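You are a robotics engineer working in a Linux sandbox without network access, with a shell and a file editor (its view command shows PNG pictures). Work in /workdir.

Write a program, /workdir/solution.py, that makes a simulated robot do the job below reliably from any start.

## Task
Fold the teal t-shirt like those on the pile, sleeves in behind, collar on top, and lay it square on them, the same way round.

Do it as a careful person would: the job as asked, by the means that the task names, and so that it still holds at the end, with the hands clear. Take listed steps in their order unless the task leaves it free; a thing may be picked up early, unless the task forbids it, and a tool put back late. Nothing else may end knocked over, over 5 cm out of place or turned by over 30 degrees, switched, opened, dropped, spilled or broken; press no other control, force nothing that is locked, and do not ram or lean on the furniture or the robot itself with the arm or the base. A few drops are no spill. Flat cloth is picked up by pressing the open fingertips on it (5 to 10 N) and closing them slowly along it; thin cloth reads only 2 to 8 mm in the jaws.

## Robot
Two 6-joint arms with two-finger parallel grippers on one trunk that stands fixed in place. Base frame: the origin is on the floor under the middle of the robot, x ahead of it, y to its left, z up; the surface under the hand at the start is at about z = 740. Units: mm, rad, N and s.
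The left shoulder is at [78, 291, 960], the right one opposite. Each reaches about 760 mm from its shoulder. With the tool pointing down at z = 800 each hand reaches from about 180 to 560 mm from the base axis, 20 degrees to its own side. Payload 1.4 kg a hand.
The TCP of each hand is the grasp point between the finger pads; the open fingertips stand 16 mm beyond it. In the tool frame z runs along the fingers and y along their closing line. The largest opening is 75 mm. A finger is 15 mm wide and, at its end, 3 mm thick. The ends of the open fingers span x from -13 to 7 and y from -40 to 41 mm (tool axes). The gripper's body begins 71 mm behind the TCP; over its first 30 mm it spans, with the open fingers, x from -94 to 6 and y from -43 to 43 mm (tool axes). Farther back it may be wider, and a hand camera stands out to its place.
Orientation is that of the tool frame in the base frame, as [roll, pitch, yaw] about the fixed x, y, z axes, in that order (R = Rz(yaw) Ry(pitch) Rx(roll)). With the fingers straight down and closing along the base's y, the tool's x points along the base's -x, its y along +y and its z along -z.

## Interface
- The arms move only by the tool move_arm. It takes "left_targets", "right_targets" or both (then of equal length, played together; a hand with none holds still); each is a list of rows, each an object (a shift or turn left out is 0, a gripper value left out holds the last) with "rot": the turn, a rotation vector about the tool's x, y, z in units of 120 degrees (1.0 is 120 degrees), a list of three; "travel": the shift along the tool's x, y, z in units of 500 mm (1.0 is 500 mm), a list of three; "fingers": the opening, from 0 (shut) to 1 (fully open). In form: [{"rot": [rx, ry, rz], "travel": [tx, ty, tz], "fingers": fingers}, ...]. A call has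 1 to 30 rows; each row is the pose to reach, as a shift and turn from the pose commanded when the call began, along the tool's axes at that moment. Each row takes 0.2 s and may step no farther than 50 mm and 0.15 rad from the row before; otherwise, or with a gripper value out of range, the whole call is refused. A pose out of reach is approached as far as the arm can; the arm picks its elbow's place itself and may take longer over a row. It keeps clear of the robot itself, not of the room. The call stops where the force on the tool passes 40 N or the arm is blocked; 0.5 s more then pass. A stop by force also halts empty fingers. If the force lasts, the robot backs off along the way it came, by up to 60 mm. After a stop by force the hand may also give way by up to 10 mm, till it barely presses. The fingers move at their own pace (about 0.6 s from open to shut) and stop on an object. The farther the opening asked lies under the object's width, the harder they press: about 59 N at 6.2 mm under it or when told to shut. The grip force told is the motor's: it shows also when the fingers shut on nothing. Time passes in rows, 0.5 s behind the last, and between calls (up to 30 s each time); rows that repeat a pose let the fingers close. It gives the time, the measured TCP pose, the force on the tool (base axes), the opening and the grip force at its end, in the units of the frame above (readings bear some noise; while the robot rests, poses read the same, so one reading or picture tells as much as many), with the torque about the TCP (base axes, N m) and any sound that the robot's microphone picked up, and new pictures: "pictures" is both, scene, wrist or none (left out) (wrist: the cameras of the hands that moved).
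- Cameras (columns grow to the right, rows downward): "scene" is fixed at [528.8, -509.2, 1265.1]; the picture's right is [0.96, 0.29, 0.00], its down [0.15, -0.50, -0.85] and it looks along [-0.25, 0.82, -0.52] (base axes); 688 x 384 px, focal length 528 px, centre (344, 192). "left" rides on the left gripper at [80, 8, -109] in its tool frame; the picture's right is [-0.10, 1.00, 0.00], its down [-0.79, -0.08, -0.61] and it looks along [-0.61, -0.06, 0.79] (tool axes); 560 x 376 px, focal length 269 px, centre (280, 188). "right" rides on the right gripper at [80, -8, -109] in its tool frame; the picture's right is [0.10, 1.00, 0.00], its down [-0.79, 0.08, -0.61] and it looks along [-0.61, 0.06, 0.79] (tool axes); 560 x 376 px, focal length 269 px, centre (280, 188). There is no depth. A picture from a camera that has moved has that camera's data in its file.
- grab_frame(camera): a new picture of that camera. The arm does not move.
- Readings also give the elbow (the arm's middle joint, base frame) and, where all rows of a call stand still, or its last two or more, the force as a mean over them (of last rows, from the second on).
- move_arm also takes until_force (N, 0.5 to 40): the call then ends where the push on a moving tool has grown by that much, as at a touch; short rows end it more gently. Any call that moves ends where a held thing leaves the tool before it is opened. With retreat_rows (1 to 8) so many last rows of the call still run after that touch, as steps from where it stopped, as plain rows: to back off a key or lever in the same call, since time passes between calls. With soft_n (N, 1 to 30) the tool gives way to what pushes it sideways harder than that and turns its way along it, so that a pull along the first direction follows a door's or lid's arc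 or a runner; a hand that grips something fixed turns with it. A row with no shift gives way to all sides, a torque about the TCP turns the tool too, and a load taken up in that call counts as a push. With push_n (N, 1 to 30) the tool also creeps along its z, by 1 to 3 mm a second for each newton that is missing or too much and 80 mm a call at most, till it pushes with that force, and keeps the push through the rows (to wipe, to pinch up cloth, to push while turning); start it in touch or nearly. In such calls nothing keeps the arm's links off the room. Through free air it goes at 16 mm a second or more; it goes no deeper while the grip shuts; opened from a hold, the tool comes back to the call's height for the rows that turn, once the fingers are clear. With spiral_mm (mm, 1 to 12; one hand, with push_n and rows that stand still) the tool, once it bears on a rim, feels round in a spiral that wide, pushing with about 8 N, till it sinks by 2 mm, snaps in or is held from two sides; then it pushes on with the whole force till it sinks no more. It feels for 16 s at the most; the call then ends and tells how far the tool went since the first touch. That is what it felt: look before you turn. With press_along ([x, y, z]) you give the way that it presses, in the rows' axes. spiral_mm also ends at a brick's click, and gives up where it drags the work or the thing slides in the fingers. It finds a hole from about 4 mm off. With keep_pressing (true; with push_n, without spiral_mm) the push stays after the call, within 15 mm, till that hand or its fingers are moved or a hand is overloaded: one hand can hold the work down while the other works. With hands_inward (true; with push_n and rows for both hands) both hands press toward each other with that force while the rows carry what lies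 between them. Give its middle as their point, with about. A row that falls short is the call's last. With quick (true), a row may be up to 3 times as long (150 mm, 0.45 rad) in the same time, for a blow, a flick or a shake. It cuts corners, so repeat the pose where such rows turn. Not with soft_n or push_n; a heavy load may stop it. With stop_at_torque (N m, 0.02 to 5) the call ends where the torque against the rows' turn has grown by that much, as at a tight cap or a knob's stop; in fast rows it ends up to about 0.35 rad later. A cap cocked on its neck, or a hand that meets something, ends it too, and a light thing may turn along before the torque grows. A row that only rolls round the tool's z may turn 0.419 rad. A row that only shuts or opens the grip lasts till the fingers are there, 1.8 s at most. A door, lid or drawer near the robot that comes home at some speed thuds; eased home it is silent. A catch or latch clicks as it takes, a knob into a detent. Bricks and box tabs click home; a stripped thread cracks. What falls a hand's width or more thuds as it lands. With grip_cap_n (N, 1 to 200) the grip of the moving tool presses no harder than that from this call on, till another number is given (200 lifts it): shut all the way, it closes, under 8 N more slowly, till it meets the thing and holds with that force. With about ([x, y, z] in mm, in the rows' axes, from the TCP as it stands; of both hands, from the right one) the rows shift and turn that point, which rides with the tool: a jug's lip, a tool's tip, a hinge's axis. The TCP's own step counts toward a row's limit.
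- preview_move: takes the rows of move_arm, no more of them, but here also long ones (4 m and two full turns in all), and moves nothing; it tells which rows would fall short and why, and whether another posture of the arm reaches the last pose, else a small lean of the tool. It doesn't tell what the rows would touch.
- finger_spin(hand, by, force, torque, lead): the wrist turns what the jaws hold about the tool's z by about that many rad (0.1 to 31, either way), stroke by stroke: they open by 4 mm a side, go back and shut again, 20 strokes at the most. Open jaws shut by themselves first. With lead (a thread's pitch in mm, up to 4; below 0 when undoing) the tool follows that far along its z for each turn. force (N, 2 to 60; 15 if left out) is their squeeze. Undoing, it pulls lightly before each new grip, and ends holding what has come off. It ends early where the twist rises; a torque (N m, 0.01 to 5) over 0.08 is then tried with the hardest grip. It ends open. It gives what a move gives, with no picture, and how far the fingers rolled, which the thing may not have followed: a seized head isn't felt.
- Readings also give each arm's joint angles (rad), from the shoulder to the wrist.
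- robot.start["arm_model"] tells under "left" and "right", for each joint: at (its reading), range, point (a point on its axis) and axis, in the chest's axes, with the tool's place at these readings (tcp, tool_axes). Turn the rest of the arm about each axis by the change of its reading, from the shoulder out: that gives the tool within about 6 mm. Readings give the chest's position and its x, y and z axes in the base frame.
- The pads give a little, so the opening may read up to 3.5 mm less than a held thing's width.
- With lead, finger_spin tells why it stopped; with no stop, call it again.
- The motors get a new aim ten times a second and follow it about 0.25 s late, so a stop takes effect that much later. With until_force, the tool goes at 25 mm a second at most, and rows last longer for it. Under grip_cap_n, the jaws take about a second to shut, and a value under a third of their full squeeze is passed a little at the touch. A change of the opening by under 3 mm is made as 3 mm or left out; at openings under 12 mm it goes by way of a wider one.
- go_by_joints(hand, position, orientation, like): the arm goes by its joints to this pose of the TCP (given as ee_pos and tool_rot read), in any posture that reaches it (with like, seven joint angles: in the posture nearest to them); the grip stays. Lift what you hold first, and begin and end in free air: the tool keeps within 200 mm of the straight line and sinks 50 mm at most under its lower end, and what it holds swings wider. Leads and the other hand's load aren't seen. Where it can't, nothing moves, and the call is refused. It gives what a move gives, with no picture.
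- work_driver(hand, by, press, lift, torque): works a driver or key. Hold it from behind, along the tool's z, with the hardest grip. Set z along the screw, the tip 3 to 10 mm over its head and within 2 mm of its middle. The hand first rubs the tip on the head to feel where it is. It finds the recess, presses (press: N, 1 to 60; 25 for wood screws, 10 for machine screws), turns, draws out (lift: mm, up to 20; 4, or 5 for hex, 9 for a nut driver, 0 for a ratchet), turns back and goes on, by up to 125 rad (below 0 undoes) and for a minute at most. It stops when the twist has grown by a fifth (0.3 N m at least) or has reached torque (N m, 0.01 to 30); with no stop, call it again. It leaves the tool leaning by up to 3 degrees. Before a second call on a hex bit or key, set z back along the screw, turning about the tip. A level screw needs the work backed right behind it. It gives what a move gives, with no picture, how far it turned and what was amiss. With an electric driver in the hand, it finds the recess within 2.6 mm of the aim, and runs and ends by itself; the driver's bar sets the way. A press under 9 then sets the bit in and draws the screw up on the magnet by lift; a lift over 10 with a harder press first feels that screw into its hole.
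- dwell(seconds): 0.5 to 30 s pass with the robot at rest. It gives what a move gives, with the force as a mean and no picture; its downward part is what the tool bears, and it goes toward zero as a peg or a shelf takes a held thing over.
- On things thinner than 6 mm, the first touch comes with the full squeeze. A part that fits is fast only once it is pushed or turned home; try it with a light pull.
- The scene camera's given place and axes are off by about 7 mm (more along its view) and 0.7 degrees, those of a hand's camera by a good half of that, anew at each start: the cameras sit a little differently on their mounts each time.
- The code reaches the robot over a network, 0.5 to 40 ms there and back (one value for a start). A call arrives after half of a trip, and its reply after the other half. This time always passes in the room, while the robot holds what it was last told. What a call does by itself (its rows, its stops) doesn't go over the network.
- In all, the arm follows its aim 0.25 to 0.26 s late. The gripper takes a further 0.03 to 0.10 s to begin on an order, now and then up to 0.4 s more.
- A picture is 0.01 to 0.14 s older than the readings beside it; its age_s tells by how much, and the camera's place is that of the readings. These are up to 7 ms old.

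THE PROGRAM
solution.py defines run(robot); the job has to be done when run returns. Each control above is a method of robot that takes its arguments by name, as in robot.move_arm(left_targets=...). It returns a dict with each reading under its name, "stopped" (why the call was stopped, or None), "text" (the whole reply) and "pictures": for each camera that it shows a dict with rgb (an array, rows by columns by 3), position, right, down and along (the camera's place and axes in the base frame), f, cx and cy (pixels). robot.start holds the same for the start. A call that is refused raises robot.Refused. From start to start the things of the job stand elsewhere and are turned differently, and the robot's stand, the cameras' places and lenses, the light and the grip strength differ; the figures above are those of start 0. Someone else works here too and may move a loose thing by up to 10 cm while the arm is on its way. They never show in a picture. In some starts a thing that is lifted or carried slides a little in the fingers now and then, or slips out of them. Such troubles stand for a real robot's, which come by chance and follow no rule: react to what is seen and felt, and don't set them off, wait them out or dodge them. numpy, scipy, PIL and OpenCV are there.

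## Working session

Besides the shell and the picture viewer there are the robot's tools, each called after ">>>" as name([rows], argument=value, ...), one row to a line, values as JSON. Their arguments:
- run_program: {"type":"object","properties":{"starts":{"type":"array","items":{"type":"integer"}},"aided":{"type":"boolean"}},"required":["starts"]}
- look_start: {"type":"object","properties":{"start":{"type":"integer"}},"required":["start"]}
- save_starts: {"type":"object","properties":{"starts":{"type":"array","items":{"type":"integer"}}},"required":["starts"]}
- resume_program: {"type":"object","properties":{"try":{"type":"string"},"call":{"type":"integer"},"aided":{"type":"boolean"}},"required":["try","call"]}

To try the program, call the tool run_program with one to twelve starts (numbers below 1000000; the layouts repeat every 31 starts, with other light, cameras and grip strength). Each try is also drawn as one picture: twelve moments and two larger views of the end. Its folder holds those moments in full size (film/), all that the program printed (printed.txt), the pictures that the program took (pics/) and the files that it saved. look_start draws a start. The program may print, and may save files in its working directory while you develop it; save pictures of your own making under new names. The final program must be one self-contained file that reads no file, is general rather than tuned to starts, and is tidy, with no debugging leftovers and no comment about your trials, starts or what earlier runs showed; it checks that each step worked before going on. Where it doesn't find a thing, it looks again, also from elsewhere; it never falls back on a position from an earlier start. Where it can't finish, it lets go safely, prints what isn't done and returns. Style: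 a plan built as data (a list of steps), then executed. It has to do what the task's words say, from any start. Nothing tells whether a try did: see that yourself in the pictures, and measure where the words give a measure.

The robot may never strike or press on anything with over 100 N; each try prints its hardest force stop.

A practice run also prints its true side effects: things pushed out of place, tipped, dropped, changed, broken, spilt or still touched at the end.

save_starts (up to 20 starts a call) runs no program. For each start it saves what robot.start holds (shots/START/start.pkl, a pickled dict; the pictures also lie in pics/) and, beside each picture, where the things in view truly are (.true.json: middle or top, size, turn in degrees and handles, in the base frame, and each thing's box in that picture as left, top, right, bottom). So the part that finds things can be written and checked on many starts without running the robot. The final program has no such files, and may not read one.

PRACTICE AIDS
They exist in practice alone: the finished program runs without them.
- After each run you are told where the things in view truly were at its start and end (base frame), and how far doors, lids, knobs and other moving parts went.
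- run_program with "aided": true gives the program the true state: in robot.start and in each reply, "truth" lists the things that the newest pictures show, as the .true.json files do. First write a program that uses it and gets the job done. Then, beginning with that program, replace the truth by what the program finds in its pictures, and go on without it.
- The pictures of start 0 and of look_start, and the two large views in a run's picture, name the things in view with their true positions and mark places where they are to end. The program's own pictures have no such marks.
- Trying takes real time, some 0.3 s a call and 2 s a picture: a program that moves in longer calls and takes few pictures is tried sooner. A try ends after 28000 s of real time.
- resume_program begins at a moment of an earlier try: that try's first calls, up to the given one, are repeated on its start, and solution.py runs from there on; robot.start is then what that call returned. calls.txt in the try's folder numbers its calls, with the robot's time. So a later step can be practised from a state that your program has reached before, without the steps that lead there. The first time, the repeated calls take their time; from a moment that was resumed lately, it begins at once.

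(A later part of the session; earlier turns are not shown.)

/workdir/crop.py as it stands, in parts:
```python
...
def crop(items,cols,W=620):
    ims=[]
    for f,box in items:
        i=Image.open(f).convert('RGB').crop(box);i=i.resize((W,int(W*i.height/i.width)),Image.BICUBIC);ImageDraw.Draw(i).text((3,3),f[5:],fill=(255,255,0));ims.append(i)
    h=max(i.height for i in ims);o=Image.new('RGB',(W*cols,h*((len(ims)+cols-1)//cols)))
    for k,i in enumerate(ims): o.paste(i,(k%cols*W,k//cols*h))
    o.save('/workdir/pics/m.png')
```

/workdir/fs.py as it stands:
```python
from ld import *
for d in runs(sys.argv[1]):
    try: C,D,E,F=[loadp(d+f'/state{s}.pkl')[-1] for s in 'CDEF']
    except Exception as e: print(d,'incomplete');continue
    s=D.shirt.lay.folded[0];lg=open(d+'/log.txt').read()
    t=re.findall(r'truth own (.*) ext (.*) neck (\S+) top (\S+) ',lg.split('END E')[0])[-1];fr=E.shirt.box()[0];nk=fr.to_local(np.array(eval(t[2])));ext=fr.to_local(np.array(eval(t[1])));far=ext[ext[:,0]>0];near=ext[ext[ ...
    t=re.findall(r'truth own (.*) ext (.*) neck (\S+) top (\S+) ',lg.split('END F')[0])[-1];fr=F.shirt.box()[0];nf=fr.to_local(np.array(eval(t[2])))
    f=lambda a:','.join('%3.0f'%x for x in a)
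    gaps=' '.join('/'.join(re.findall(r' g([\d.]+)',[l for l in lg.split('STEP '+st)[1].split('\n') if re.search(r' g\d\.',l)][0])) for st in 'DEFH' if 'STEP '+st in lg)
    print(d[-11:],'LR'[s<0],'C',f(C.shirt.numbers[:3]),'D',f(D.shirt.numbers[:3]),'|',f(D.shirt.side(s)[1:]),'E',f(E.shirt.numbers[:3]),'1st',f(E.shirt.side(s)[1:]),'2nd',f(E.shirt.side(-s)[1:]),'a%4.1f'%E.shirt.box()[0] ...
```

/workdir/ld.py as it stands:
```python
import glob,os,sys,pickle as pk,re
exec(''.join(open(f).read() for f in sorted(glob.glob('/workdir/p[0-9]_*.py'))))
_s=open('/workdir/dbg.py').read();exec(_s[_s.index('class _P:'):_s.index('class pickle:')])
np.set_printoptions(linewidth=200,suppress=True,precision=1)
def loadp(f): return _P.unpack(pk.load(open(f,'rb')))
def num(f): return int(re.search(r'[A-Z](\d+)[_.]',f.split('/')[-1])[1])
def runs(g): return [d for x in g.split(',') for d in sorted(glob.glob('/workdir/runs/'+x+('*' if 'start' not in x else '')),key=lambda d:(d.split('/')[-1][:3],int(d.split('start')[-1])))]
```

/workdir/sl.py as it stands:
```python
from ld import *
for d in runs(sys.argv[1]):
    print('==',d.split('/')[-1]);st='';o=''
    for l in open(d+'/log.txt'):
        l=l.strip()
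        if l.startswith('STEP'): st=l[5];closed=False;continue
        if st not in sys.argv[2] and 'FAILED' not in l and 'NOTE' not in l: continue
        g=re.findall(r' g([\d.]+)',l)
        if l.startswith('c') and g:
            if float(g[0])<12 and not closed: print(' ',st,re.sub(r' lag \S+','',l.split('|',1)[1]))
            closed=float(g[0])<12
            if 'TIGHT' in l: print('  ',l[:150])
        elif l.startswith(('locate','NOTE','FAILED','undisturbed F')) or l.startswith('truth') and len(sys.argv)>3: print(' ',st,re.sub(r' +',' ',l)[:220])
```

```bash
cd /workdir; cat gv.py; ./gv.py '051*' 4; ./fs.py 051
```

```text
# final top views with the pile's outline (green), and the 25 mm limit (yellow)
from cv import *
from tv import ortho
T=[]
for d in runs(sys.argv[1]):
    if not os.path.exists(d+'/stateH.pkl'): continue
    job=loadp(sorted(glob.glob(d+'/state?.pkl'))[-1])[-1];f=sorted(glob.glob(f'{d}/fit_[H-K]*.pkl'),key=lambda f:(f.split('fit_')[1][0],num(f)))[-1];views,guess,cal,others,sh=loadp(f)
    v=[v for v in views if v.name=='right'][-1];im=cv2.imread(f.replace('fit_','').replace('.pkl','_right.jpg'));fr=job.pile.box()[0];s=.85;H=165;W=145
    im=ortho(v,cal,im,fr,H,W,795,s)[0];im=np.ascontiguousarray(np.clip(im*(125/np.percentile(im[...,1],60)),0,255).astype('u1'))
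    px=lambda uv:(int((W-uv[1])/s),int((H-uv[0])/s))
    for e,c in((0,(0,255,0)),(25,(0,255,255))): cv2.rectangle(im,px((114.5+e,94.5+e)),px((-114.5-e,-94.5-e)),c,1)
    lg=open(d+'/log.txt').read();t=re.findall(r'truth own (.*) ext (.*) neck (\S+) top (\S+) \| piles (\S+)',lg)[-1];tp=Frame(*map(float,t[4].split(',')))
    ext=tp.to_local(np.array(eval(t[1])));neck=tp.to_local(np.array(eval(t[2])));hem=tp.to_local(np.array(eval(t[0])))
    for p in ext: cv2.circle(im,px(p),3,(0,0,255),-1)
    cv2.circle(im,px(neck),3,(255,0,255),-1)
    var=re.findall(r'variant (.*)',lg);b=sh.box()[0]
    cv2.putText(im,d.split('/')[-1].replace('start','')+' '+(var[-1] if var else '')+' top'+t[3][:3],(2,12),0,.45,(255,255,255),1);T.append(im)
    print(d[-11:],'ext',np.round(ext).astype(int).tolist(),'neck',np.round(neck),'fit',np.round(fr.to_local([b.x,b.y])),'ang %.1f fl %.1f'%(b.angle-fr.angle,sh.frame.angle-job.pile.frame.angle),'pile err',np.round(np.r_[tp.to_local([fr.x,fr.y]),fr.angle-tp.angle],1))
n=int(sys.argv[2]) if len(sys.argv)>2 else 4
T+=[0*T[0]]*(-len(T)%n);cv2.imwrite('/workdir/pics/m.png',np.vstack([np.hstack(T[i:i+n]) for i in range(0,len(T),n)]))bash: ./gv.py: Permission denied
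bash: ./fs.py: Permission denied
```

View /workdir/pics/m.png

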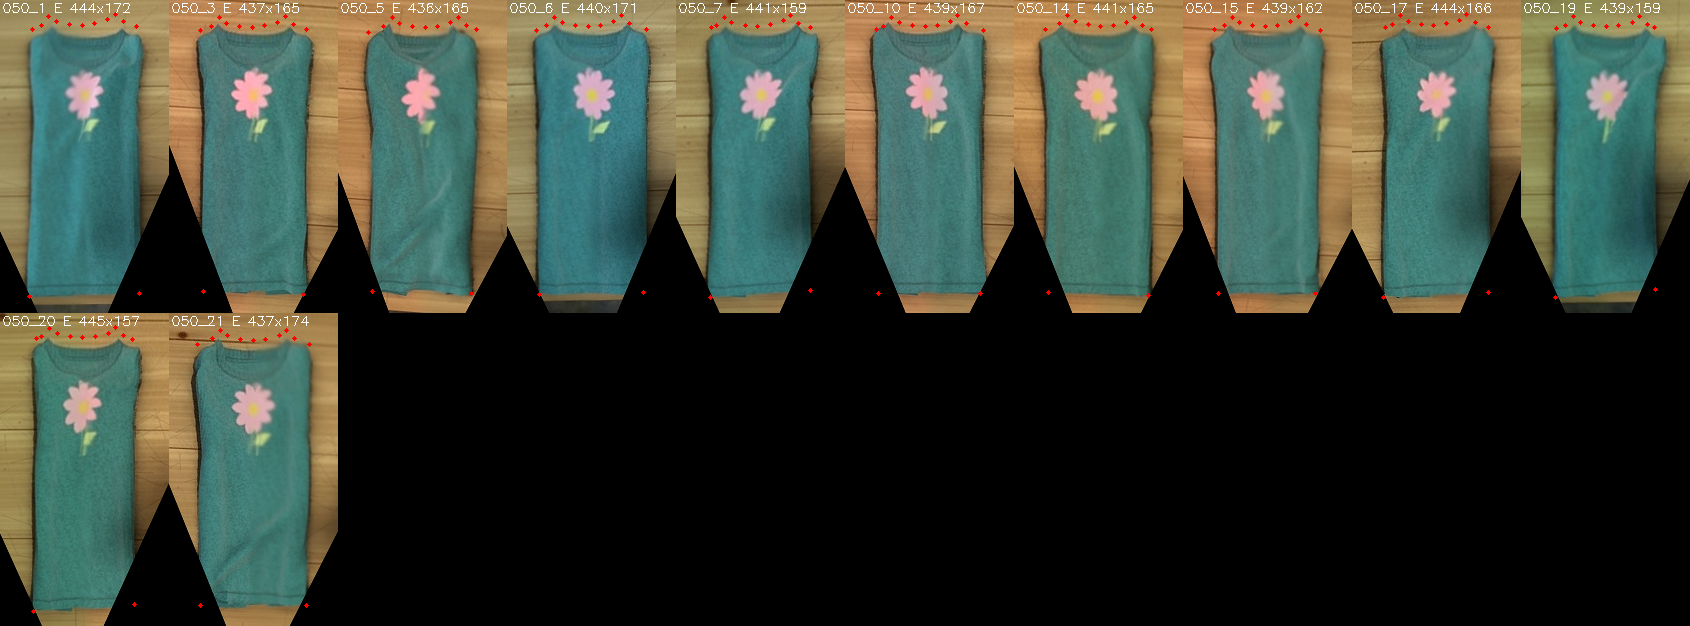

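```bash
cd /workdir && python3 gv.py '051*' 4; python3 fs.py 051
```

```text
/051_start5 ext [[-105, -65], [73, -94], [79, 115], [-113, 103]] neck [92. 13.] fit [-7.  9.] ang 2.8 fl 1.6 pile err [ 5.6  0.3 -0.6]
/051_start9 ext [[-105, 82], [-85, -98], [97, -99], [100, 95]] neck [82. -7.] fit [10. -6.] ang 2.6 fl 4.2 pile err [ 5.3  2.  -0.4]
051_start13 ext [[-117, 84], [-72, -79], [79, -79], [53, 121]] neck [81.  3.] fit [-5.  8.] ang 6.1 fl 3.9 pile err [ 1.6  4.1 -0.8]
051_start16 ext [[-100, -81], [89, -101], [100, 88], [-107, 87]] neck [102. -10.] fit [11. -6.] ang -2.4 fl 0.5 pile err [-1.   0.2 -0.2]
051_start18 ext [[-94, -74], [86, -85], [76, 119], [-118, 87]] neck [94.  6.] fit [-11.   5.] ang 3.6 fl 0.2 pile err [ 8.1  4.1 -0.3]
051_start19 ext [[-121, 77], [-72, -88], [98, -70], [91, 104]] neck [101.   5.] fit [-5.  1.] ang 4.0 fl 1.2 pile err [-0.4  2.4  0.6]
051_start22 ext [[-90, -80], [62, -106], [105, 82], [-97, 95]] neck [94. -1.] fit [6. 1.] ang 0.1 fl 1.9 pile err [ 1.2  2.2 -0.8]
051_start24 ext [[-122, 81], [-107, -87], [85, -69], [77, 107]] neck [73. -2.] fit [-15.   2.] ang 2.4 fl 0.6 pile err [ 1.2  1.2 -0.3]
051_start25 ext [[-108, 88], [-109, -71], [79, -87], [96, 92]] neck [84.  7.] fit [4. 1.] ang -1.4 fl 3.3 pile err [ 0.4 -1.8 -1. ]
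051_start26 ext [[-85, -88], [93, -81], [78, 102], [-134, 79]] neck [93. 11.] fit [-9.  2.] ang 3.8 fl 4.5 pile err [ 3.8  5.2 -0.4]
051_start27 ext [[-116, 84], [-91, -73], [108, -76], [91, 100]] neck [103.   5.] fit [1. 5.] ang 2.3 fl 3.9 pile err [ 4.8 -1.  -0.7]
051_start28 ext [[-103, 73], [-110, -100], [88, -112], [94, 87]] neck [104. -14.] fit [  1. -11.] ang -0.2 fl 2.6 pile err [ 2.9 -1.3 -0.6]
/051_start5 R C 229, 23,  6 D 222,-29,  3 |  82, 82 E 215, -5,  3 1st  81,101 2nd  78, 78 a 1.9 neck   6   7 w 168 187 top 762 3.7/4.7 3.4/4.7 3.7/3.1 4.0
/051_start9 L C 220,-113, -0 D 222, 23, -2 |  85, 81 E 214,  6, -1 1st  90, 89 2nd  87, 83 a-1.1 neck  -8 -10 w 173 178 top 764 3.3/4.3 3.3/4.0 6.3/6.6 6.3
051_start13 R C 222,-15, 11 D 220,-44,  3 |  75, 78 E 216,-29,  4 1st  82, 87 2nd  87, 78 a 3.2 neck   6  -4 w 175 166 top 765 3.0/3.5 3.8/3.8 4.6/4.3 6.5
051_start16 L C 222,-116,  8 D 227, 19,  0 |  84, 76 E 221, -8,  2 1st  91, 84 2nd  84, 84 a 1.6 neck  -4  -4 w 178 179 top 763 3.4/4.2 3.0/3.8 3.4/6.5 6.5
051_start18 R C 221,  3,  6 D 223,-39,  4 |  66, 82 E 216,-22,  4 1st  74, 89 2nd  86, 87 a 3.4 neck  -1  -4 w 161 167 top 769 3.4/3.9 3.9/4.2 5.6/3.4 6.7
051_start19 L C 234,-37, -1 D 225, 30, -2 |  77, 79 E 222,  4, -1 1st  90, 81 2nd  79, 84 a-1.8 neck  -2   4 w 170 174 top 765 3.4/3.7 3.4/4.0 4.0/3.7 5.3
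051_start22 R C 236, 71, -2 D 221,-35,  3 |  76, 80 E 216,-19,  4 1st  83, 90 2nd  93, 75 a 2.5 neck   5   7 w 178 177 top 766 3.8/3.4 3.6/3.9 3.2/4.2 5.6
051_start24 L C 186,-71, -2 D 225, 34, -2 |  76, 80 E 214,  6,  0 1st  87, 88 2nd  83, 85 a 0.1 neck  -6  -7 w 178 180 top 764 3.9/4.4 3.2/3.9 3.5/8.3 8.5
051_start25 R C 215, 69,  1 D 218,-32,  3 |  77, 88 E 214,-12,  2 1st  80, 96 2nd  83, 86 a 1.0 neck  -4  -4 w 166 175 top 766 3.6/4.0 3.6/4.4 6.0/4.8 5.6
051_start26 R C 222, 26,  7 D 223,-28,  3 |  75, 77 E 216, -9,  3 1st  85, 86 2nd  89, 79 a 2.1 neck  -1   2 w 173 178 top 768 3.3/4.6 3.5/3.7 4.4/5.5 5.1
051_start27 L C 214,-77, 13 D 226, 38, -1 |  76, 79 E 220, 15,  1 1st  89, 81 2nd  83, 85 a 0.3 neck  -1   5 w 176 170 top 764 2.9/4.6 3.4/3.7 8.6/4.7 5.6
051_start28 L C 232,-119,  9 D 226, 28, -1 |  78, 79 E 219,  5,  1 1st  88, 86 2nd  82, 88 a 0.4 neck  -3   3 w 178 180 top 763 3.4/4.4 3.4/4.6 5.0/4.8 8.0
```

View /workdir/pics/m.png

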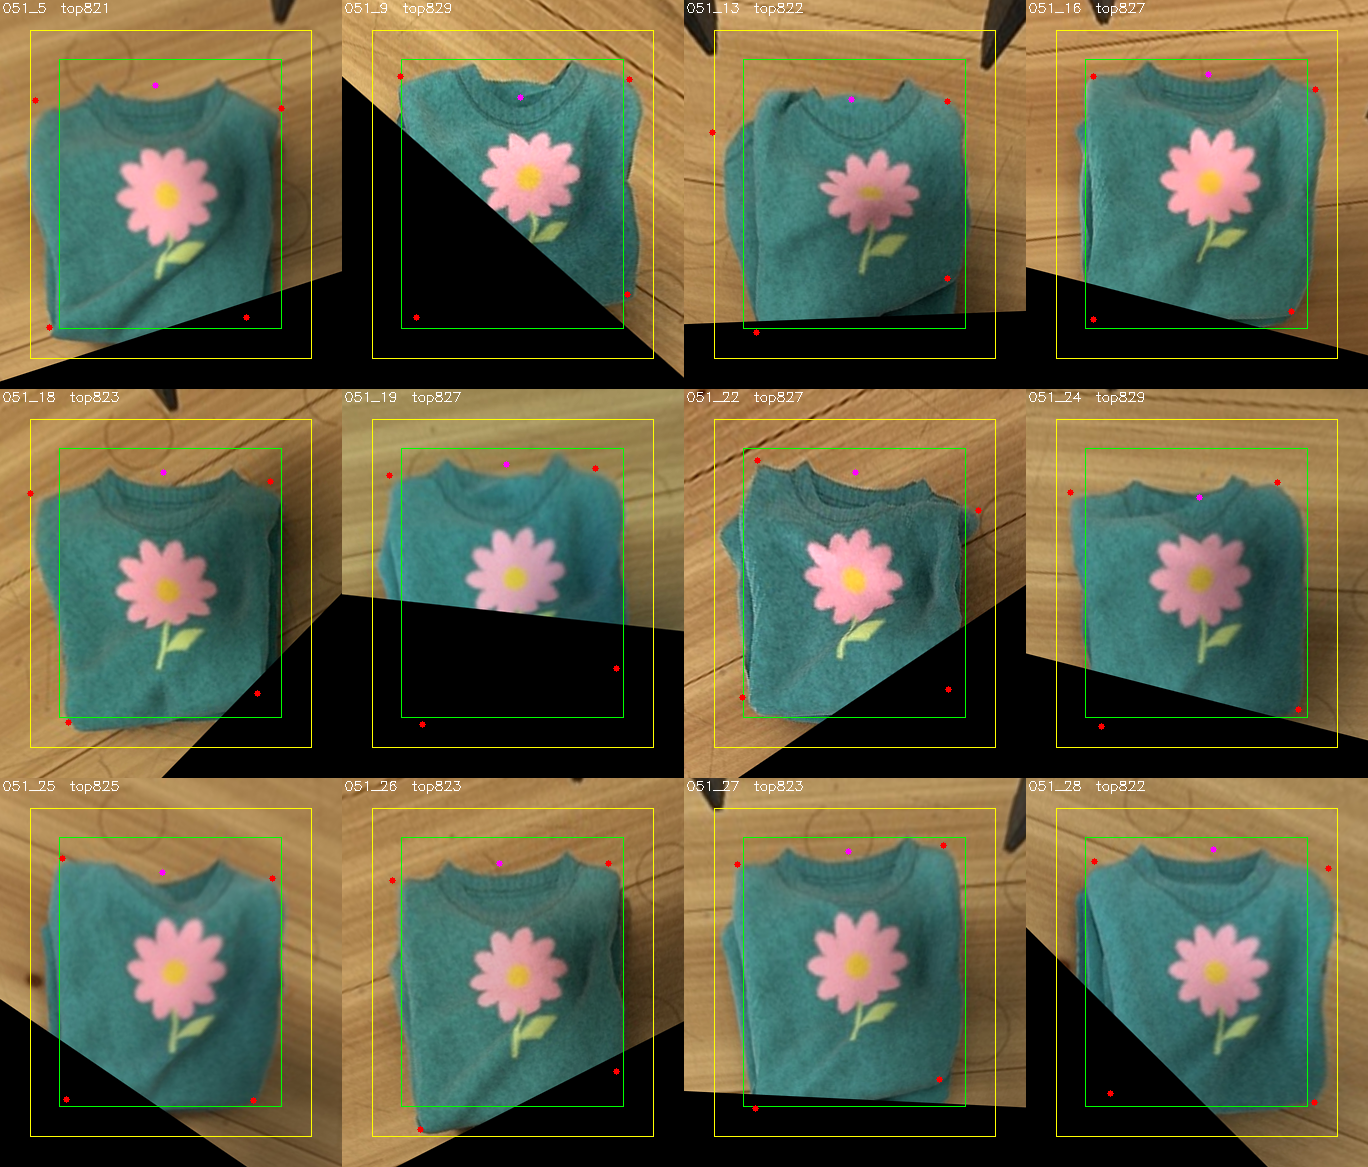

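```bash
cd /workdir && cat cv.py tv.py ft.py crop.py h1.py; ls runs/051_start13 | tr '\n' ' '; python3 sl.py 051_start13 FH
```

```text
# close views of a step, rebuilt from pics/
from ld import *
import json
def mount(h):
    s=pk.load(open('/workdir/shots/0/start.pkl','rb'));p=s['pictures'][h];t,R=read_tool(s,h)
    return (np.array(p['position'])-t)@R,R.T@np.array([p[k] for k in('right','down','along')]).T
M={h:mount(h) for h in HANDS}
_idx={}
def view(d,tag,h):
    a=cv2.imread(f'{d}/{tag}_{h}.jpg')
    if (d,h) not in _idx: _idx[d,h]={f:cv2.resize(cv2.imread(f),(28,19),interpolation=cv2.INTER_AREA).astype(float) for f in glob.glob(f'{d}/pics/*_{h}.png')}
    b=cv2.resize(a,(28,19),interpolation=cv2.INTER_AREA);f=min(_idx[d,h],key=lambda f:abs(_idx[d,h][f]-b).mean())
    p=json.load(open(f[:-3]+'json'));p['rgb']=cv2.imread(f)[...,::-1]
    r={'pictures':{h:p}}
    if h!='scene':
        R=Rotation.from_matrix(np.array([p[k] for k in('right','down','along')]).T@M[h][1].T);r.update({h+'_ee_pos':p['position']-R.apply(M[h][0]),h+'_tool_rot':R.as_euler('xyz'),h+'_finger_gap':40})
    v=View(h,r);v.rgb=p['rgb'];v.reply=r;return v
if __name__=='__main__':
  for d in runs('047,048'):
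    job=loadp(d+'/stateE.pkl')[-1];cal=job.arms.calibration;sh=job.shirt;box,L,W=sh.box();o=''
    ls=open(d+'/log.txt').read().split('STEP F')[1].split('\n')
    i=[k for k,l in enumerate(ls) if '[F1]' in l][0]
    if 'g7' in ls[i]: continue
    P=lambda l:[np.array(x.split(','),float) for x in re.findall(r'\| [lr] (\S+)',l)]
    gaps=re.findall(r' g([\d.]+)',ls[i])
    for k,(h,sd) in enumerate(zip(HANDS,(1,-1))):
        v=view(d,'F0',h);pts,fac,rays,dep=edge_points(v,*v.corrected(cal),STRIP);uv=box.to_local(pts)
        down,shut=[sd*box.to_local(P(ls[j])[k])[1] for j in (i-1,i)];u=box.to_local(P(ls[i])[k])[0]
        m=(abs(uv[:,0]-u)<35)&(abs(sd*uv[:,1]-W/2)<25)
        e=np.median(sd*uv[m,1]) if m.sum() else np.nan
        o+=' | %s n%2d local-global %5.1f  inset down %5.1f shut %5.1f gap %s'%(h[0],m.sum(),e-W/2,e-down,e-shut,gaps[k])
    print(d[-11:],o)
from ld import *
def ortho(v,cal,im,fr,hu,hv,z,s):
    pl,ax=v.corrected(cal);U,V=np.meshgrid(np.arange(hu,-hu,-s),np.arange(hv,-hv,-s),indexing='ij');P=fr.to_world(np.stack([U,V],-1))
    d=(np.dstack([P,0*U+z])-pl)@ax;uv=d[...,:2]/d[...,2:]*v.focal+v.centre-.5
    return cv2.remap(im,uv[...,0].astype('f4'),uv[...,1].astype('f4'),cv2.INTER_CUBIC),V
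def tile(d,st,s=1.3,H=250,k=-1):
    fs=sorted(glob.glob(f'{d}/fit_{st}*.pkl'),key=num)
    if not fs: return None
    f=fs[k];views,guess,cal,others,sh=loadp(f);n=num(f);two=len(sh.lay.folded)==2
    fr=sh.box()[0] if two else Frame(*sh.frame.at(225,-85*sum(sh.lay.folded))[:2],sh.frame.angle);hv=135 if two else 200 if sh.lay.folded else 280
    small=sh.numbers[3]>100
    if small: s=s*150/H;H=150
    last={v.name:v for v in views};o={c:ortho(v,cal,cv2.imread(f'{d}/{st}{n}_{c}.jpg'),fr,H,hv,TABLE+sh.lay.print_height*.8,s) for c,v in last.items() if c!='scene' and os.path.exists(f'{d}/{st}{n}_{c}.jpg')}
    im=o['right'][0]
    if 'left' in o:
        L,V=o['left'];w=np.clip(.5+V/30,0,1)[...,None];L=L*(np.median(im,axis=(0,1))/np.median(L,axis=(0,1)));im=w*L+(1-w)*im
    im=np.ascontiguousarray(np.clip(im*(125/np.percentile(im[...,1],60)),0,255).astype('u1'))
    for u,v in fr.to_local(sh.outline()): cv2.circle(im,(int((hv-v)/s),int((H-u)/s)),2,(0,0,255),-1)
    cv2.putText(im,d.split('/')[-1].replace('start','')+' '+st+(' %.0fx%.0f'%sh.box()[1:] if two else ''),(2,12),0,.45,(255,255,255),1);return im
if __name__=='__main__':
    T=[t for d in runs(sys.argv[1]) for st in sys.argv[2] for t in [tile(d,st,float(sys.argv[3]) if len(sys.argv)>3 else 1.5)] if t is not None];rows=[[]]
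    for t in T:
        if sum(x.shape[1] for x in rows[-1])+t.shape[1]>1700: rows.append([])
        rows[-1].append(t)
    h=min(t.shape[0] for t in T);rows=[np.hstack([t[:h] for t in r]) for r in rows];W=max(r.shape[1] for r in rows)
    cv2.imwrite('/workdir/pics/m.png',np.vstack([np.pad(r,((0,0),(0,W-r.shape[1]),(0,0))) for r in rows]))
from ld import *
for d in runs(sys.argv[1]):
  lg=open(d+'/log.txt').read();o=d[-11:]
  for st in sys.argv[2]:
    if not os.path.exists(d+f'/state{st}.pkl'): continue
    sh=loadp(d+f'/state{st}.pkl')[-1].shirt;fr,L,W=sh.box();t=re.findall(r'truth own (.*) ext (.*) neck (\S+) top (\S+) ',lg.split('END '+st)[0])[-1]
    ext=fr.to_local(np.array(eval(t[1])));ext=ext[np.argsort(np.arctan2(ext[:,1],ext[:,0]))];own=fr.to_local(np.array(eval(t[0])));nk=fr.to_local(np.array(eval(t[2])))
    f=lambda a:' '.join('%4.0f,%4.0f'%tuple(p) for p in a)
    o+=' | %s %3.0fx%3.0f a%5.1f fl%5.1f ext %s hem %s neck %s top %s'%(st,L,W,fr.angle,sh.frame.angle-fr.angle,f(ext),f(own[:2]),f([nk]),t[3][:3])
  print(o)
import sys
from PIL import Image,ImageDraw
def crop(items,cols,W=620):
    ims=[]
    for f,box in items:
        i=Image.open(f).convert('RGB').crop(box);i=i.resize((W,int(W*i.height/i.width)),Image.BICUBIC);ImageDraw.Draw(i).text((3,3),f[5:],fill=(255,255,0));ims.append(i)
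    h=max(i.height for i in ims);o=Image.new('RGB',(W*cols,h*((len(ims)+cols-1)//cols)))
    for k,i in enumerate(ims): o.paste(i,(k%cols*W,k//cols*h))
    o.save('/workdir/pics/m.png')
exec(open('/workdir/ld.py').read())
import json
from v0 import tframe
def start(n):
    t=[t for t in json.load(open(f'/workdir/shots/{n}/pics/000_left.true.json'))['things'] if 'own_corners' in t][0];o,a=tframe(t);a=np.degrees(a)
    near=max(HEM_X,190+BODY_HALF*abs(np.sin(np.radians(a))));o=np.array(o)
    if o[0]-near>=25: o=o-(o[0]-near-4)*toward(.9*a)[:2];a*=1.12
    return Frame(*o,a)
def hands(frame,side,far,inward=0,height=0,roll=0,tilt=20):
    near=[h for h in HANDS if h!=far][0]
    return {far:pose_at(frame.at(392,side*(81-inward),height),frame.angle,tilt,-side*roll),near:pose_at(frame.at(30,side*(79-inward),height),frame.angle,-8,-side*roll/2)}
def show(p,level=False):
    q,c=make_room(p,{},level=level);return ' '.join('%4.0f'%x for x in c)+' c%3.0f'%clearances(q).min()
if __name__=='__main__':
  for n in (0,2,3,5,7,12,13,15,18,26,27,30,16):
    fr=start(n)
    class J: shirt=Shape(FLAT,fr)
    fold_side=lambda job,side,line,l:(side,l(job.shirt.frame))
    s,e=fold_first_side(J);print(n,np.round(fr),'LR'[s<0],'land %.0f'%e.y)
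    for far in HANDS[::s]:
        print('     far',far[0],'| pinch',show(hands(fr,s,far,0,-18),1),'| hover',show(hands(fr,s,far,0,44),1),'| top',show(hands(fr,s,far,150,190,0,35)),'| end',show(hands(e,s,far,-15,8,25,35)))
A0_left.jpg A0_right.jpg A0_scene.jpg A1_left.jpg A1_right.jpg A1_scene.jpg A2_left.jpg A2_right.jpg A2_scene.jpg B0_right.jpg B0_scene.jpg B1_right.jpg B1_scene.jpg B2_right.jpg B2_scene.jpg C0_right.jpg C1_left.jpg C1_right.jpg C1_scene.jpg D0_left.jpg D0_right.jpg D1_left.jpg D1_right.jpg D1_scene.jpg D2_left.jpg D2_right.jpg D2_scene.jpg D3_left.jpg D3_right.jpg D3_scene.jpg D4_left.jpg D4_right.jpg D4_scene.jpg E0_left.jpg E0_right.jpg E1_left.jpg E1_right.jpg E1_scene.jpg E2_left.jpg E2_right.jpg E2_scene.jpg E3_left.jpg E3_right.jpg E3_scene.jpg E4_left.jpg E4_right.jpg E4_scene.jpg F0_left.jpg F0_right.jpg F1_left.jpg F1_right.jpg F1_scene.jpg F2_left.jpg F2_right.jpg F2_scene.jpg F3_left.jpg F3_right.jpg F3_scene.jpg F4_left.jpg F4_right.jpg F4_scene.jpg F5_left.jpg F5_right.jpg F5_scene.jpg G0_right.jpg G0_scene.jpg G1_right.jpg G1_scene.jpg G2_right.jpg G2_scene.jpg H0_right.jpg H1_right.jpg H1_scene.jpg H2_right.jpg H2_scene.jpg H3_right.jpg H4_left.jpg H4_right.jpg H4_scene.jpg H5_left.jpg H5_right.jpg H5_scene.jpg H6_left.jpg H6_right.jpg H6_scene.jpg H7_right.jpg H7_scene.jpg H8_right.jpg H8_scene.jpg H9_right.jpg H9_scene.jpg S0_left.jpg S0_right.jpg S0_scene.jpg calls.txt film film.png fit_A1.pkl fit_A2.pkl fit_B0.pkl fit_B2.pkl fit_C0.pkl fit_C1.pkl fit_D0.pkl fit_D4.pkl fit_E4.pkl fit_F5.pkl fit_G0.pkl fit_G2.pkl fit_H9.pkl log.txt pics printed.txt solution.py stateA.pkl stateB.pkl stateC.pkl stateD.pkl stateE.pkl stateF.pkl stateG.pkl stateH.pkl == 051_start13
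  F  l 431,40,745,-87,38,1 F-4,2,10 g4.6 | r 437,-72,748,93,38,-1 F-2,-2,10 g4.3
  F locate 3 [ 62.5 -32.6 2.3 204.3 88.9 97.3 208.3 83.4 90.3] m0.92 box [388.3 -16.2 2.5 239.7 179.9]
  H  r 396,-79,748,2,-1,14 F-2,-1,10 g6.5
  H  r 312,-299,901,9,-0,20 F-4,1,-2 g6.2
  H locate 6 [ -4.3 -397.6 12.8 210.1 93.1 124.1 237.8 82. 93.3] m0.88 box [ 320. -313.1 15.4 222.2 196.2]
  I FAILED the shirt doesn't lie square on the pile
```

```bash
cd /workdir && python3 -c "
from crop import crop
it=[]
for n in (13,22,26):
    for k in ('H4','H5','H6'):
        it.append((f'runs/051_start{n}/{k}_left.jpg',(130,40,430,240)))
crop(it,3,520)
"; cp pics/m.png pics/a.png; python3 tv.py '051*' F 1.6; cp pics/m.png pics/b.png
```

```text
(no output)
```

View /workdir/pics/a.png

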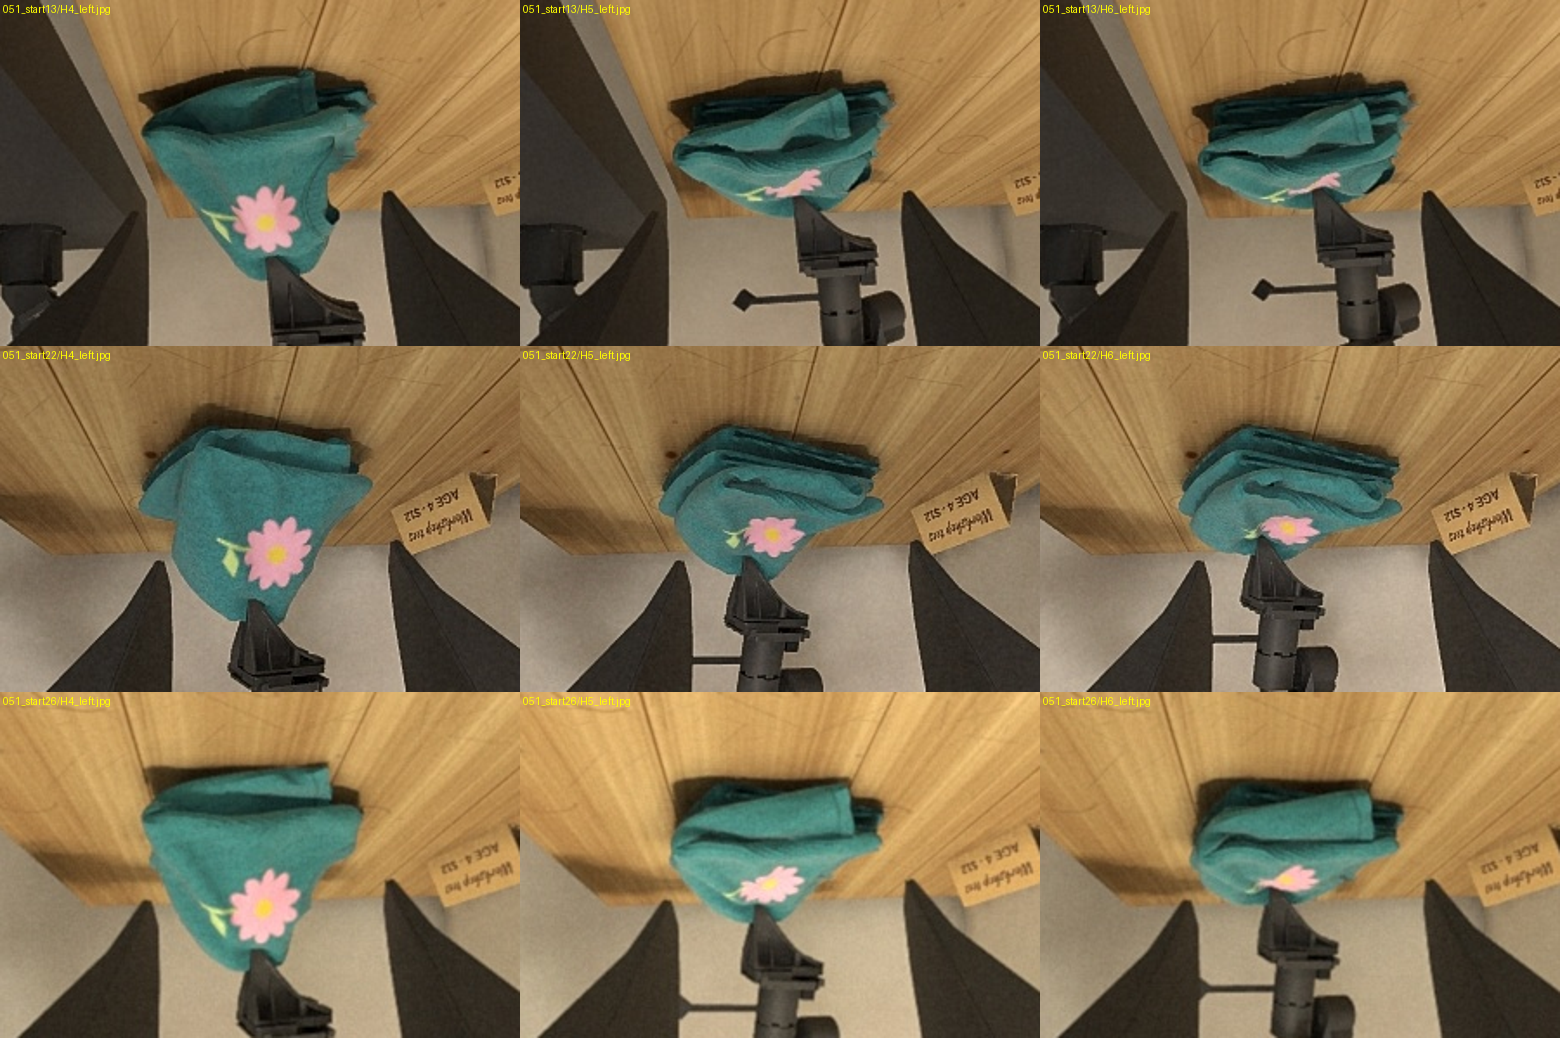

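View /workdir/pics/b.png

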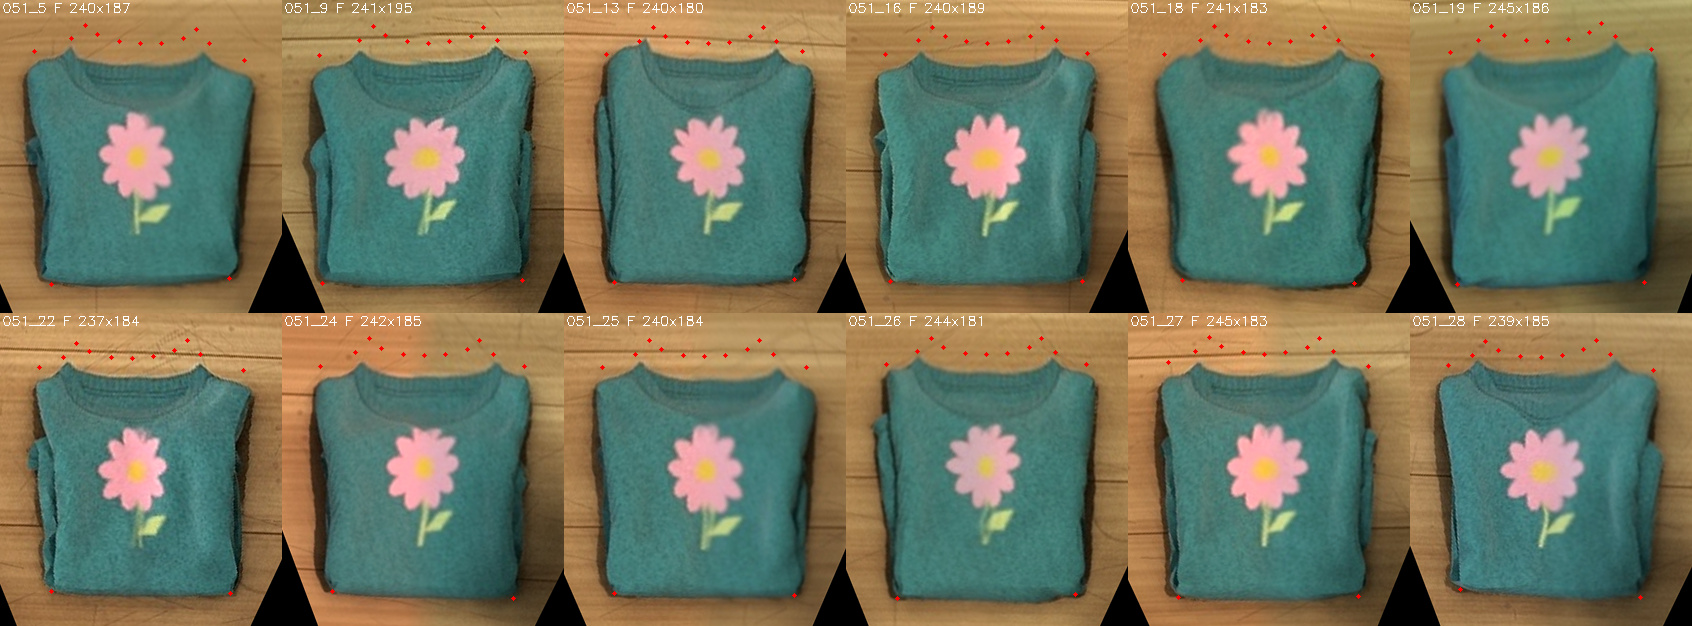

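```bash
cd /workdir && python3 ft.py 051 F; python3 ft.py 051 H; cat ld.py sl.py; grep -n "NOTE" runs/051_start28/log.txt | head
```

```text
/051_start5 | F 240x187 a -0.0 fl -2.3 ext -114, -81   85, -98   93, 102 -113,  91 hem   24,  33   27, -18 neck  102,   7 top 778
/051_start9 | F 241x195 a -0.2 fl -0.4 ext -110, -94  100, -99   95,  89 -117,  86 hem   57,  55   31, -45 neck  105, -10 top 779
051_start13 | F 240x180 a  2.5 fl -0.2 ext -112, -86   98, -93  105,  79 -118,  77 hem   73,  44   62, -35 neck  108,  -4 top 776
051_start16 | F 240x189 a  1.5 fl -0.1 ext -112, -87  102, -94   93,  94 -116,  81 hem   38,  39   52, -49 neck  104,  -4 top 777
051_start18 | F 241x183 a  4.5 fl -0.3 ext -118, -77   93,-100   93,  90 -107,  81 hem   58,  17   45, -46 neck  102,  -4 top 774
051_start19 | F 245x186 a -3.0 fl  1.7 ext -112, -85  103, -94   93,  93 -124,  82 hem   51,  43   57, -36 neck  106,   4 top 779
051_start22 | F 237x184 a  1.7 fl  1.1 ext -116, -85   87,-102   93,  93 -107,  84 hem   16,  41   24, -29 neck  101,   7 top 779
051_start24 | F 242x185 a  3.1 fl -0.7 ext -116, -85   96, -96   96,  91 -115,  84 hem   12,  26   12, -31 neck  104,  -7 top 777
051_start25 | F 240x184 a  0.0 fl -0.1 ext -119, -81   87, -96   93,  96 -119,  81 hem   42,  29   35, -30 neck  100,  -4 top 778
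051_start26 | F 244x181 a  1.4 fl -0.0 ext -114, -83   95, -96  102,  90 -119,  83 hem   70,  55   44, -25 neck  106,   2 top 776
051_start27 | F 245x183 a -1.5 fl -0.2 ext -114, -85   98, -82   95,  94 -119,  87 hem   37,  43   52, -37 neck  102,   5 top 777
051_start28 | F 239x185 a  2.8 fl  0.6 ext -116, -80   95, -96   99,  93 -107,  85 hem   75,  24   56, -56 neck  106,   3 top 773
/051_start5 | H 214x200 a-15.8 fl -0.4 ext -107, -70   70,-106   84, 103 -109,  98 hem   42,  86   40, -37 neck   94,   1 top 821
/051_start9 | H 238x201 a 36.3 fl  2.4 ext -104, -90   78, -98   89,  96 -117,  91 hem   49,  99   43, -58 neck   67,  -6 top 829
051_start13 | H 222x196 a 15.4 fl -2.5 ext  -77, -84   72, -99   65, 102 -107,  81 hem   76,  61   64, -42 neck   82, -17 top 822
051_start16 | H 233x199 a -8.5 fl  3.4 ext -107, -80   83, -92   86,  98 -121,  88 hem   59,  73   46, -52 neck   92,  -0 top 827
051_start18 | H 216x188 a-26.7 fl -3.1 ext  -96, -77   83, -99   85, 105 -111,  84 hem   58,  37   50, -57 neck   96,  -9 top 823
051_start19 | H 220x195 a -7.5 fl -2.5 ext  -74, -86   97, -81  104,  93 -109,  82 hem   73,  88   64, -38 neck  106,  -7 top 827
051_start22 | H 229x190 a-26.7 fl  1.9 ext  -97, -83   56,-108   96,  81 -106,  91 hem   44,  95   33, -33 neck   87,  -2 top 827
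051_start24 | H 214x187 a  6.2 fl -1.5 ext  -97, -87   96, -76   94, 100 -105,  81 hem   52,  69   34, -36 neck   86,  -9 top 829
051_start25 | H 233x188 a 20.6 fl  4.6 ext -111, -75   78, -83   88,  96 -116,  84 hem   43,  51   38, -41 neck   79,  10 top 825
051_start26 | H 220x188 a-15.6 fl  1.8 ext  -86, -91   92, -94   88,  89 -125,  79 hem   63,  69   35, -41 neck   97,  -3 top 823
051_start27 | H 225x191 a -2.4 fl  1.7 ext  -99, -73   99, -82   88,  94 -120,  84 hem   47,  77   49, -41 neck   97,  -1 top 823
051_start28 | H 239x206 a 21.2 fl  3.3 ext -113, -89   86, -98   89, 101 -108,  84 hem   77,  34   52, -58 neck  100,   0 top 822
import glob,os,sys,pickle as pk,re
exec(''.join(open(f).read() for f in sorted(glob.glob('/workdir/p[0-9]_*.py'))))
_s=open('/workdir/dbg.py').read();exec(_s[_s.index('class _P:'):_s.index('class pickle:')])
np.set_printoptions(linewidth=200,suppress=True,precision=1)
def loadp(f): return _P.unpack(pk.load(open(f,'rb')))
def num(f): return int(re.search(r'[A-Z](\d+)[_.]',f.split('/')[-1])[1])
def runs(g): return [d for x in g.split(',') for d in sorted(glob.glob('/workdir/runs/'+x+('*' if 'start' not in x else '')),key=lambda d:(d.split('/')[-1][:3],int(d.split('start')[-1])))]
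from ld import *
for d in runs(sys.argv[1]):
    print('==',d.split('/')[-1]);st='';o=''
    for l in open(d+'/log.txt'):
        l=l.strip()
        if l.startswith('STEP'): st=l[5];closed=False;continue
        if st not in sys.argv[2] and 'FAILED' not in l and 'NOTE' not in l: continue
        g=re.findall(r' g([\d.]+)',l)
        if l.startswith('c') and g:
            if float(g[0])<12 and not closed: print(' ',st,re.sub(r' lag \S+','',l.split('|',1)[1]))
            closed=float(g[0])<12
            if 'TIGHT' in l: print('  ',l[:150])
        elif l.startswith(('locate','NOTE','FAILED','undisturbed F')) or l.startswith('truth') and len(sys.argv)>3: print(' ',st,re.sub(r' +',' ',l)[:220])
95:  NOTE 56 ['stopped in row 1 (right hand): the force on the tool passed its limit at 40 N (the readings are from after the stop); the commanded pose is now the measured one']
```

```bash
cd /workdir && sed -n '/STEP H/,$p' runs/051_start13/log.txt | cut -c1-200; cat dry.py | head -60
```

```text
STEP H lay the shirt on the pile
   c51 t115   | l 516,228,948,-90,35,1 lag -0,-1,2,-0,-0,0 F-10,-1,-4 g74.5
   c52 t117   | r 399,-94,848,3,1,10 lag 5,-2,5,0,1,-0 F0,-0,3 g48.9
   c53 t118 [H0]  | r 396,-94,791,3,1,10 lag 2,-2,4,0,1,-0 F0,-0,1 g48.9
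  undisturbed True
   c54 t120   | r 394,-93,765,3,-0,10 lag 1,-3,4,0,1,-0 F-2,-1,1 g48.9
   c55 t121   | r 396,-91,746,2,-0,11 lag 3,-1,21,-0,0,1 F-1,-3,10 g48.6
   c56 t126 [H1]  | r 396,-79,748,2,-1,14 lag 3,11,23,0,0,4 F-2,-1,10 g6.5
   c57 t128 [H2]  | r 388,-84,861,2,-2,19 lag -4,-2,-10,-0,-1,-1 F3,1,-2 g6.2
   c58 t135 [H3]  | r 293,-235,870,9,-0,20 lag -3,-1,-0,-1,0,-0 F-3,0,-1 g6.2
  pile in place True
  pile moved False
   c59 t137   | l 261,58,939,-81,45,-0 lag 0,2,-1,-1,0,-0 F3,-1,2 g74.5
   c61 t139 [H4]  | r 312,-299,901,9,-0,20 lag -2,1,-1,-0,0,0 F-4,1,-2 g6.2
   c63 t141 [H5]  | r 335,-375,811,9,-1,21 lag -2,6,2,-0,-0,1 F-4,2,1 g6.2
   c65 t143 [H6]  | r 337,-387,797,9,0,20 lag -3,7,6,-1,-0,1 F-1,3,4 g6.2
   c66 t144   | r 339,-390,796,10,1,20 lag -1,4,5,-0,-0,1 F-2,2,1 g22.1
   c67 t144   | r 339,-404,822,10,0,20 lag -3,3,-6,-0,-1,1 F0,1,-2 g22.1
   c68 t146   | r 339,-405,901,10,0,20 lag -2,2,-6,-0,-1,1 F-3,3,-2 g22.1
   c69 t148 [H7]  | r 278,-284,1029,-40,5,3 lag 0,1,-3,0,-1,0 F-0,-1,-2 g75.1
   c70 t152 [H8]  | r 288,-371,1029,50,3,-4 lag 3,0,-0,-0,0,0 F2,0,1 g75.1
   c71 t154 [H9]  | r 265,-330,1032,6,7,-0 lag 1,-1,-1,0,-0,0 F0,-0,1 g75.1
  locate 6 [  -4.3 -397.6   12.8  210.1   93.1  124.1  237.8   82.    93.3] m0.88 box [ 320.  -313.1   15.4  222.2  196.2]
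  truth own [[377, -234, 789], [393, -337, 787], [341, -263, 790], [363, -371, 805]] ext [[195, -263], [268, -415], [416, -389], [356, -197]] neck 404,-308,784 top 822.0 | piles 325,-325,10 336,-313,7
  END H call 71 real 1274
STEP I have it square on the pile
  FAILED the shirt doesn't lie square on the pile
  truth own [[377, -234, 789], [393, -337, 787], [341, -263, 790], [363, -371, 805]] ext [[195, -263], [268, -415], [416, -389], [356, -197]] neck 404,-308,784 top 822.0 | piles 325,-325,10 336,-313,7
   c72 t155   | l 260,58,939,-81,45,-0 lag -0,2,-1,-1,0,-0 F2,-0,1 g74.5 | r 265,-330,1032,6,7,-1 lag 1,-1,-1,0,-0,0 F1,-0,1 g75.1
   c73 t156   | l 254,79,955,-80,44,-0 lag -3,1,-5,-0,-1,-0 F-1,-0,-1 g74.5 | r 259,-329,1056,6,14,-1 lag -1,0,-4,-0,-1,-0 F-1,0,-4 g75.1
   c74 t157   | l 256,78,1049,-80,45,0 lag -1,1,-2,-0,-0,0 F-2,0,-2 g74.5 | r 275,-329,1098,6,24,-2 lag -2,-0,-3,-0,-1,0 F-1,0,-3 g75.1
# dry run of the first steps against saved pictures is not possible; this only checks the motion layer
import sys,pickle as pk,os
os.makedirs('/tmp/d',exist_ok=True);os.chdir('/tmp/d')
exec(open('/workdir/solution.py').read())
class Fake:
    class Refused(Exception): pass
    def __init__(s,n): s.start=pk.load(open(f'/workdir/shots/{n}/start.pkl','rb'));s.c=dict(s.start)
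    def grab_frame(s,camera): return {"pictures":{camera:{"rgb":np.zeros((4,4,3),"u1")}}}
    def move_arm(s,**k):
        s.c=dict(s.c);s.c['pictures']={}
        for h in HANDS:
            if h+'_targets' in k:
                rows=k[h+'_targets'];T=np.array([[0,0,0]]+[r['travel'] for r in rows])*500;W=Rotation.from_rotvec(np.array([[0,0,0]]+[r['rot'] for r in rows])*np.radians(120))
                assert np.linalg.norm(np.diff(T,axis=0),axis=1).max()<50 and (W[:-1].inv()*W[1:]).magnitude().max()<.15
                R=Rotation.from_euler('xyz',s.c[h+'_tool_rot']);s.c[h+'_ee_pos']=s.c[h+'_ee_pos']+R.apply(T[-1]);s.c[h+'_tool_rot']=(R*W[-1]).as_euler('xyz');n=len(rows)
                if 'fingers' in rows[-1]: s.c[h+'_finger_gap']=max(4,75*rows[-1]['fingers'])
        s.c['clock']+=.2*n+.5
        return s.c
import json
from importlib import import_module
sys.path.insert(0,'/workdir');tframe=import_module('v0').tframe
for n in map(int,sys.argv[1:]):
    log('START',n);f=Fake(n);job=Job(Spy(f));t=[t for t in json.load(open(f'/workdir/shots/{n}/pics/000_left.true.json'))['things'] if 'own_corners' in t][0];o,a=tframe(t);job.shirt=Shape(FLAT,Frame(*o,np.degrees(a)))
    PP={7:(388,-578,27),17:(329,-536,-26),19:(480,-586,-12),0:(380,-452,0),1:(409,-442,-11),2:(432,-429,-27),3:(461,-310,21),4:(429,-439,22),5:(452,-422,-18),6:(420,-410,0),8:(394,-436,28),9:(498,-509,34),10:(394,-312,-10),11:(281,-466,-17),12:(447,-378,20),13:(325,-325,10),14:(373,-301,7),15:(451,-367,-16),16:(392,-545,-6),18:(457,-308,-30),20:(429,-432,30),21:(373,-413,-11),23:(379,-361,-23),24:(439,-493,4),25:(419,-483,22),26:(497,-367,-19),27:(419,-449,-4),29:(482,-442,-10),30:(379,-407,-12)}
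    job.pile=Shape(PILE,Frame(*Frame(*PP.get(n,PP[0])).at(-332)[:2],PP.get(n,PP[0])[2]));Job.locate=lambda s,v,g,o:g
    if os.environ.get('G'): job.shirt=Shape(BUNDLE,Frame(65,0,0))
    Job.spots_shirt=lambda s,v,g:[setattr(s,'shirt',g)];flower_in_place=lambda *a:True;Job.undisturbed=lambda s,v:True;seat_cameras=lambda *a:0
    execute(job,[_wrap(i,*s) for i,s in enumerate(PLAN) if i in((7,8) if os.environ.get('G') else (0,2,3,4,5,7,8))])
```

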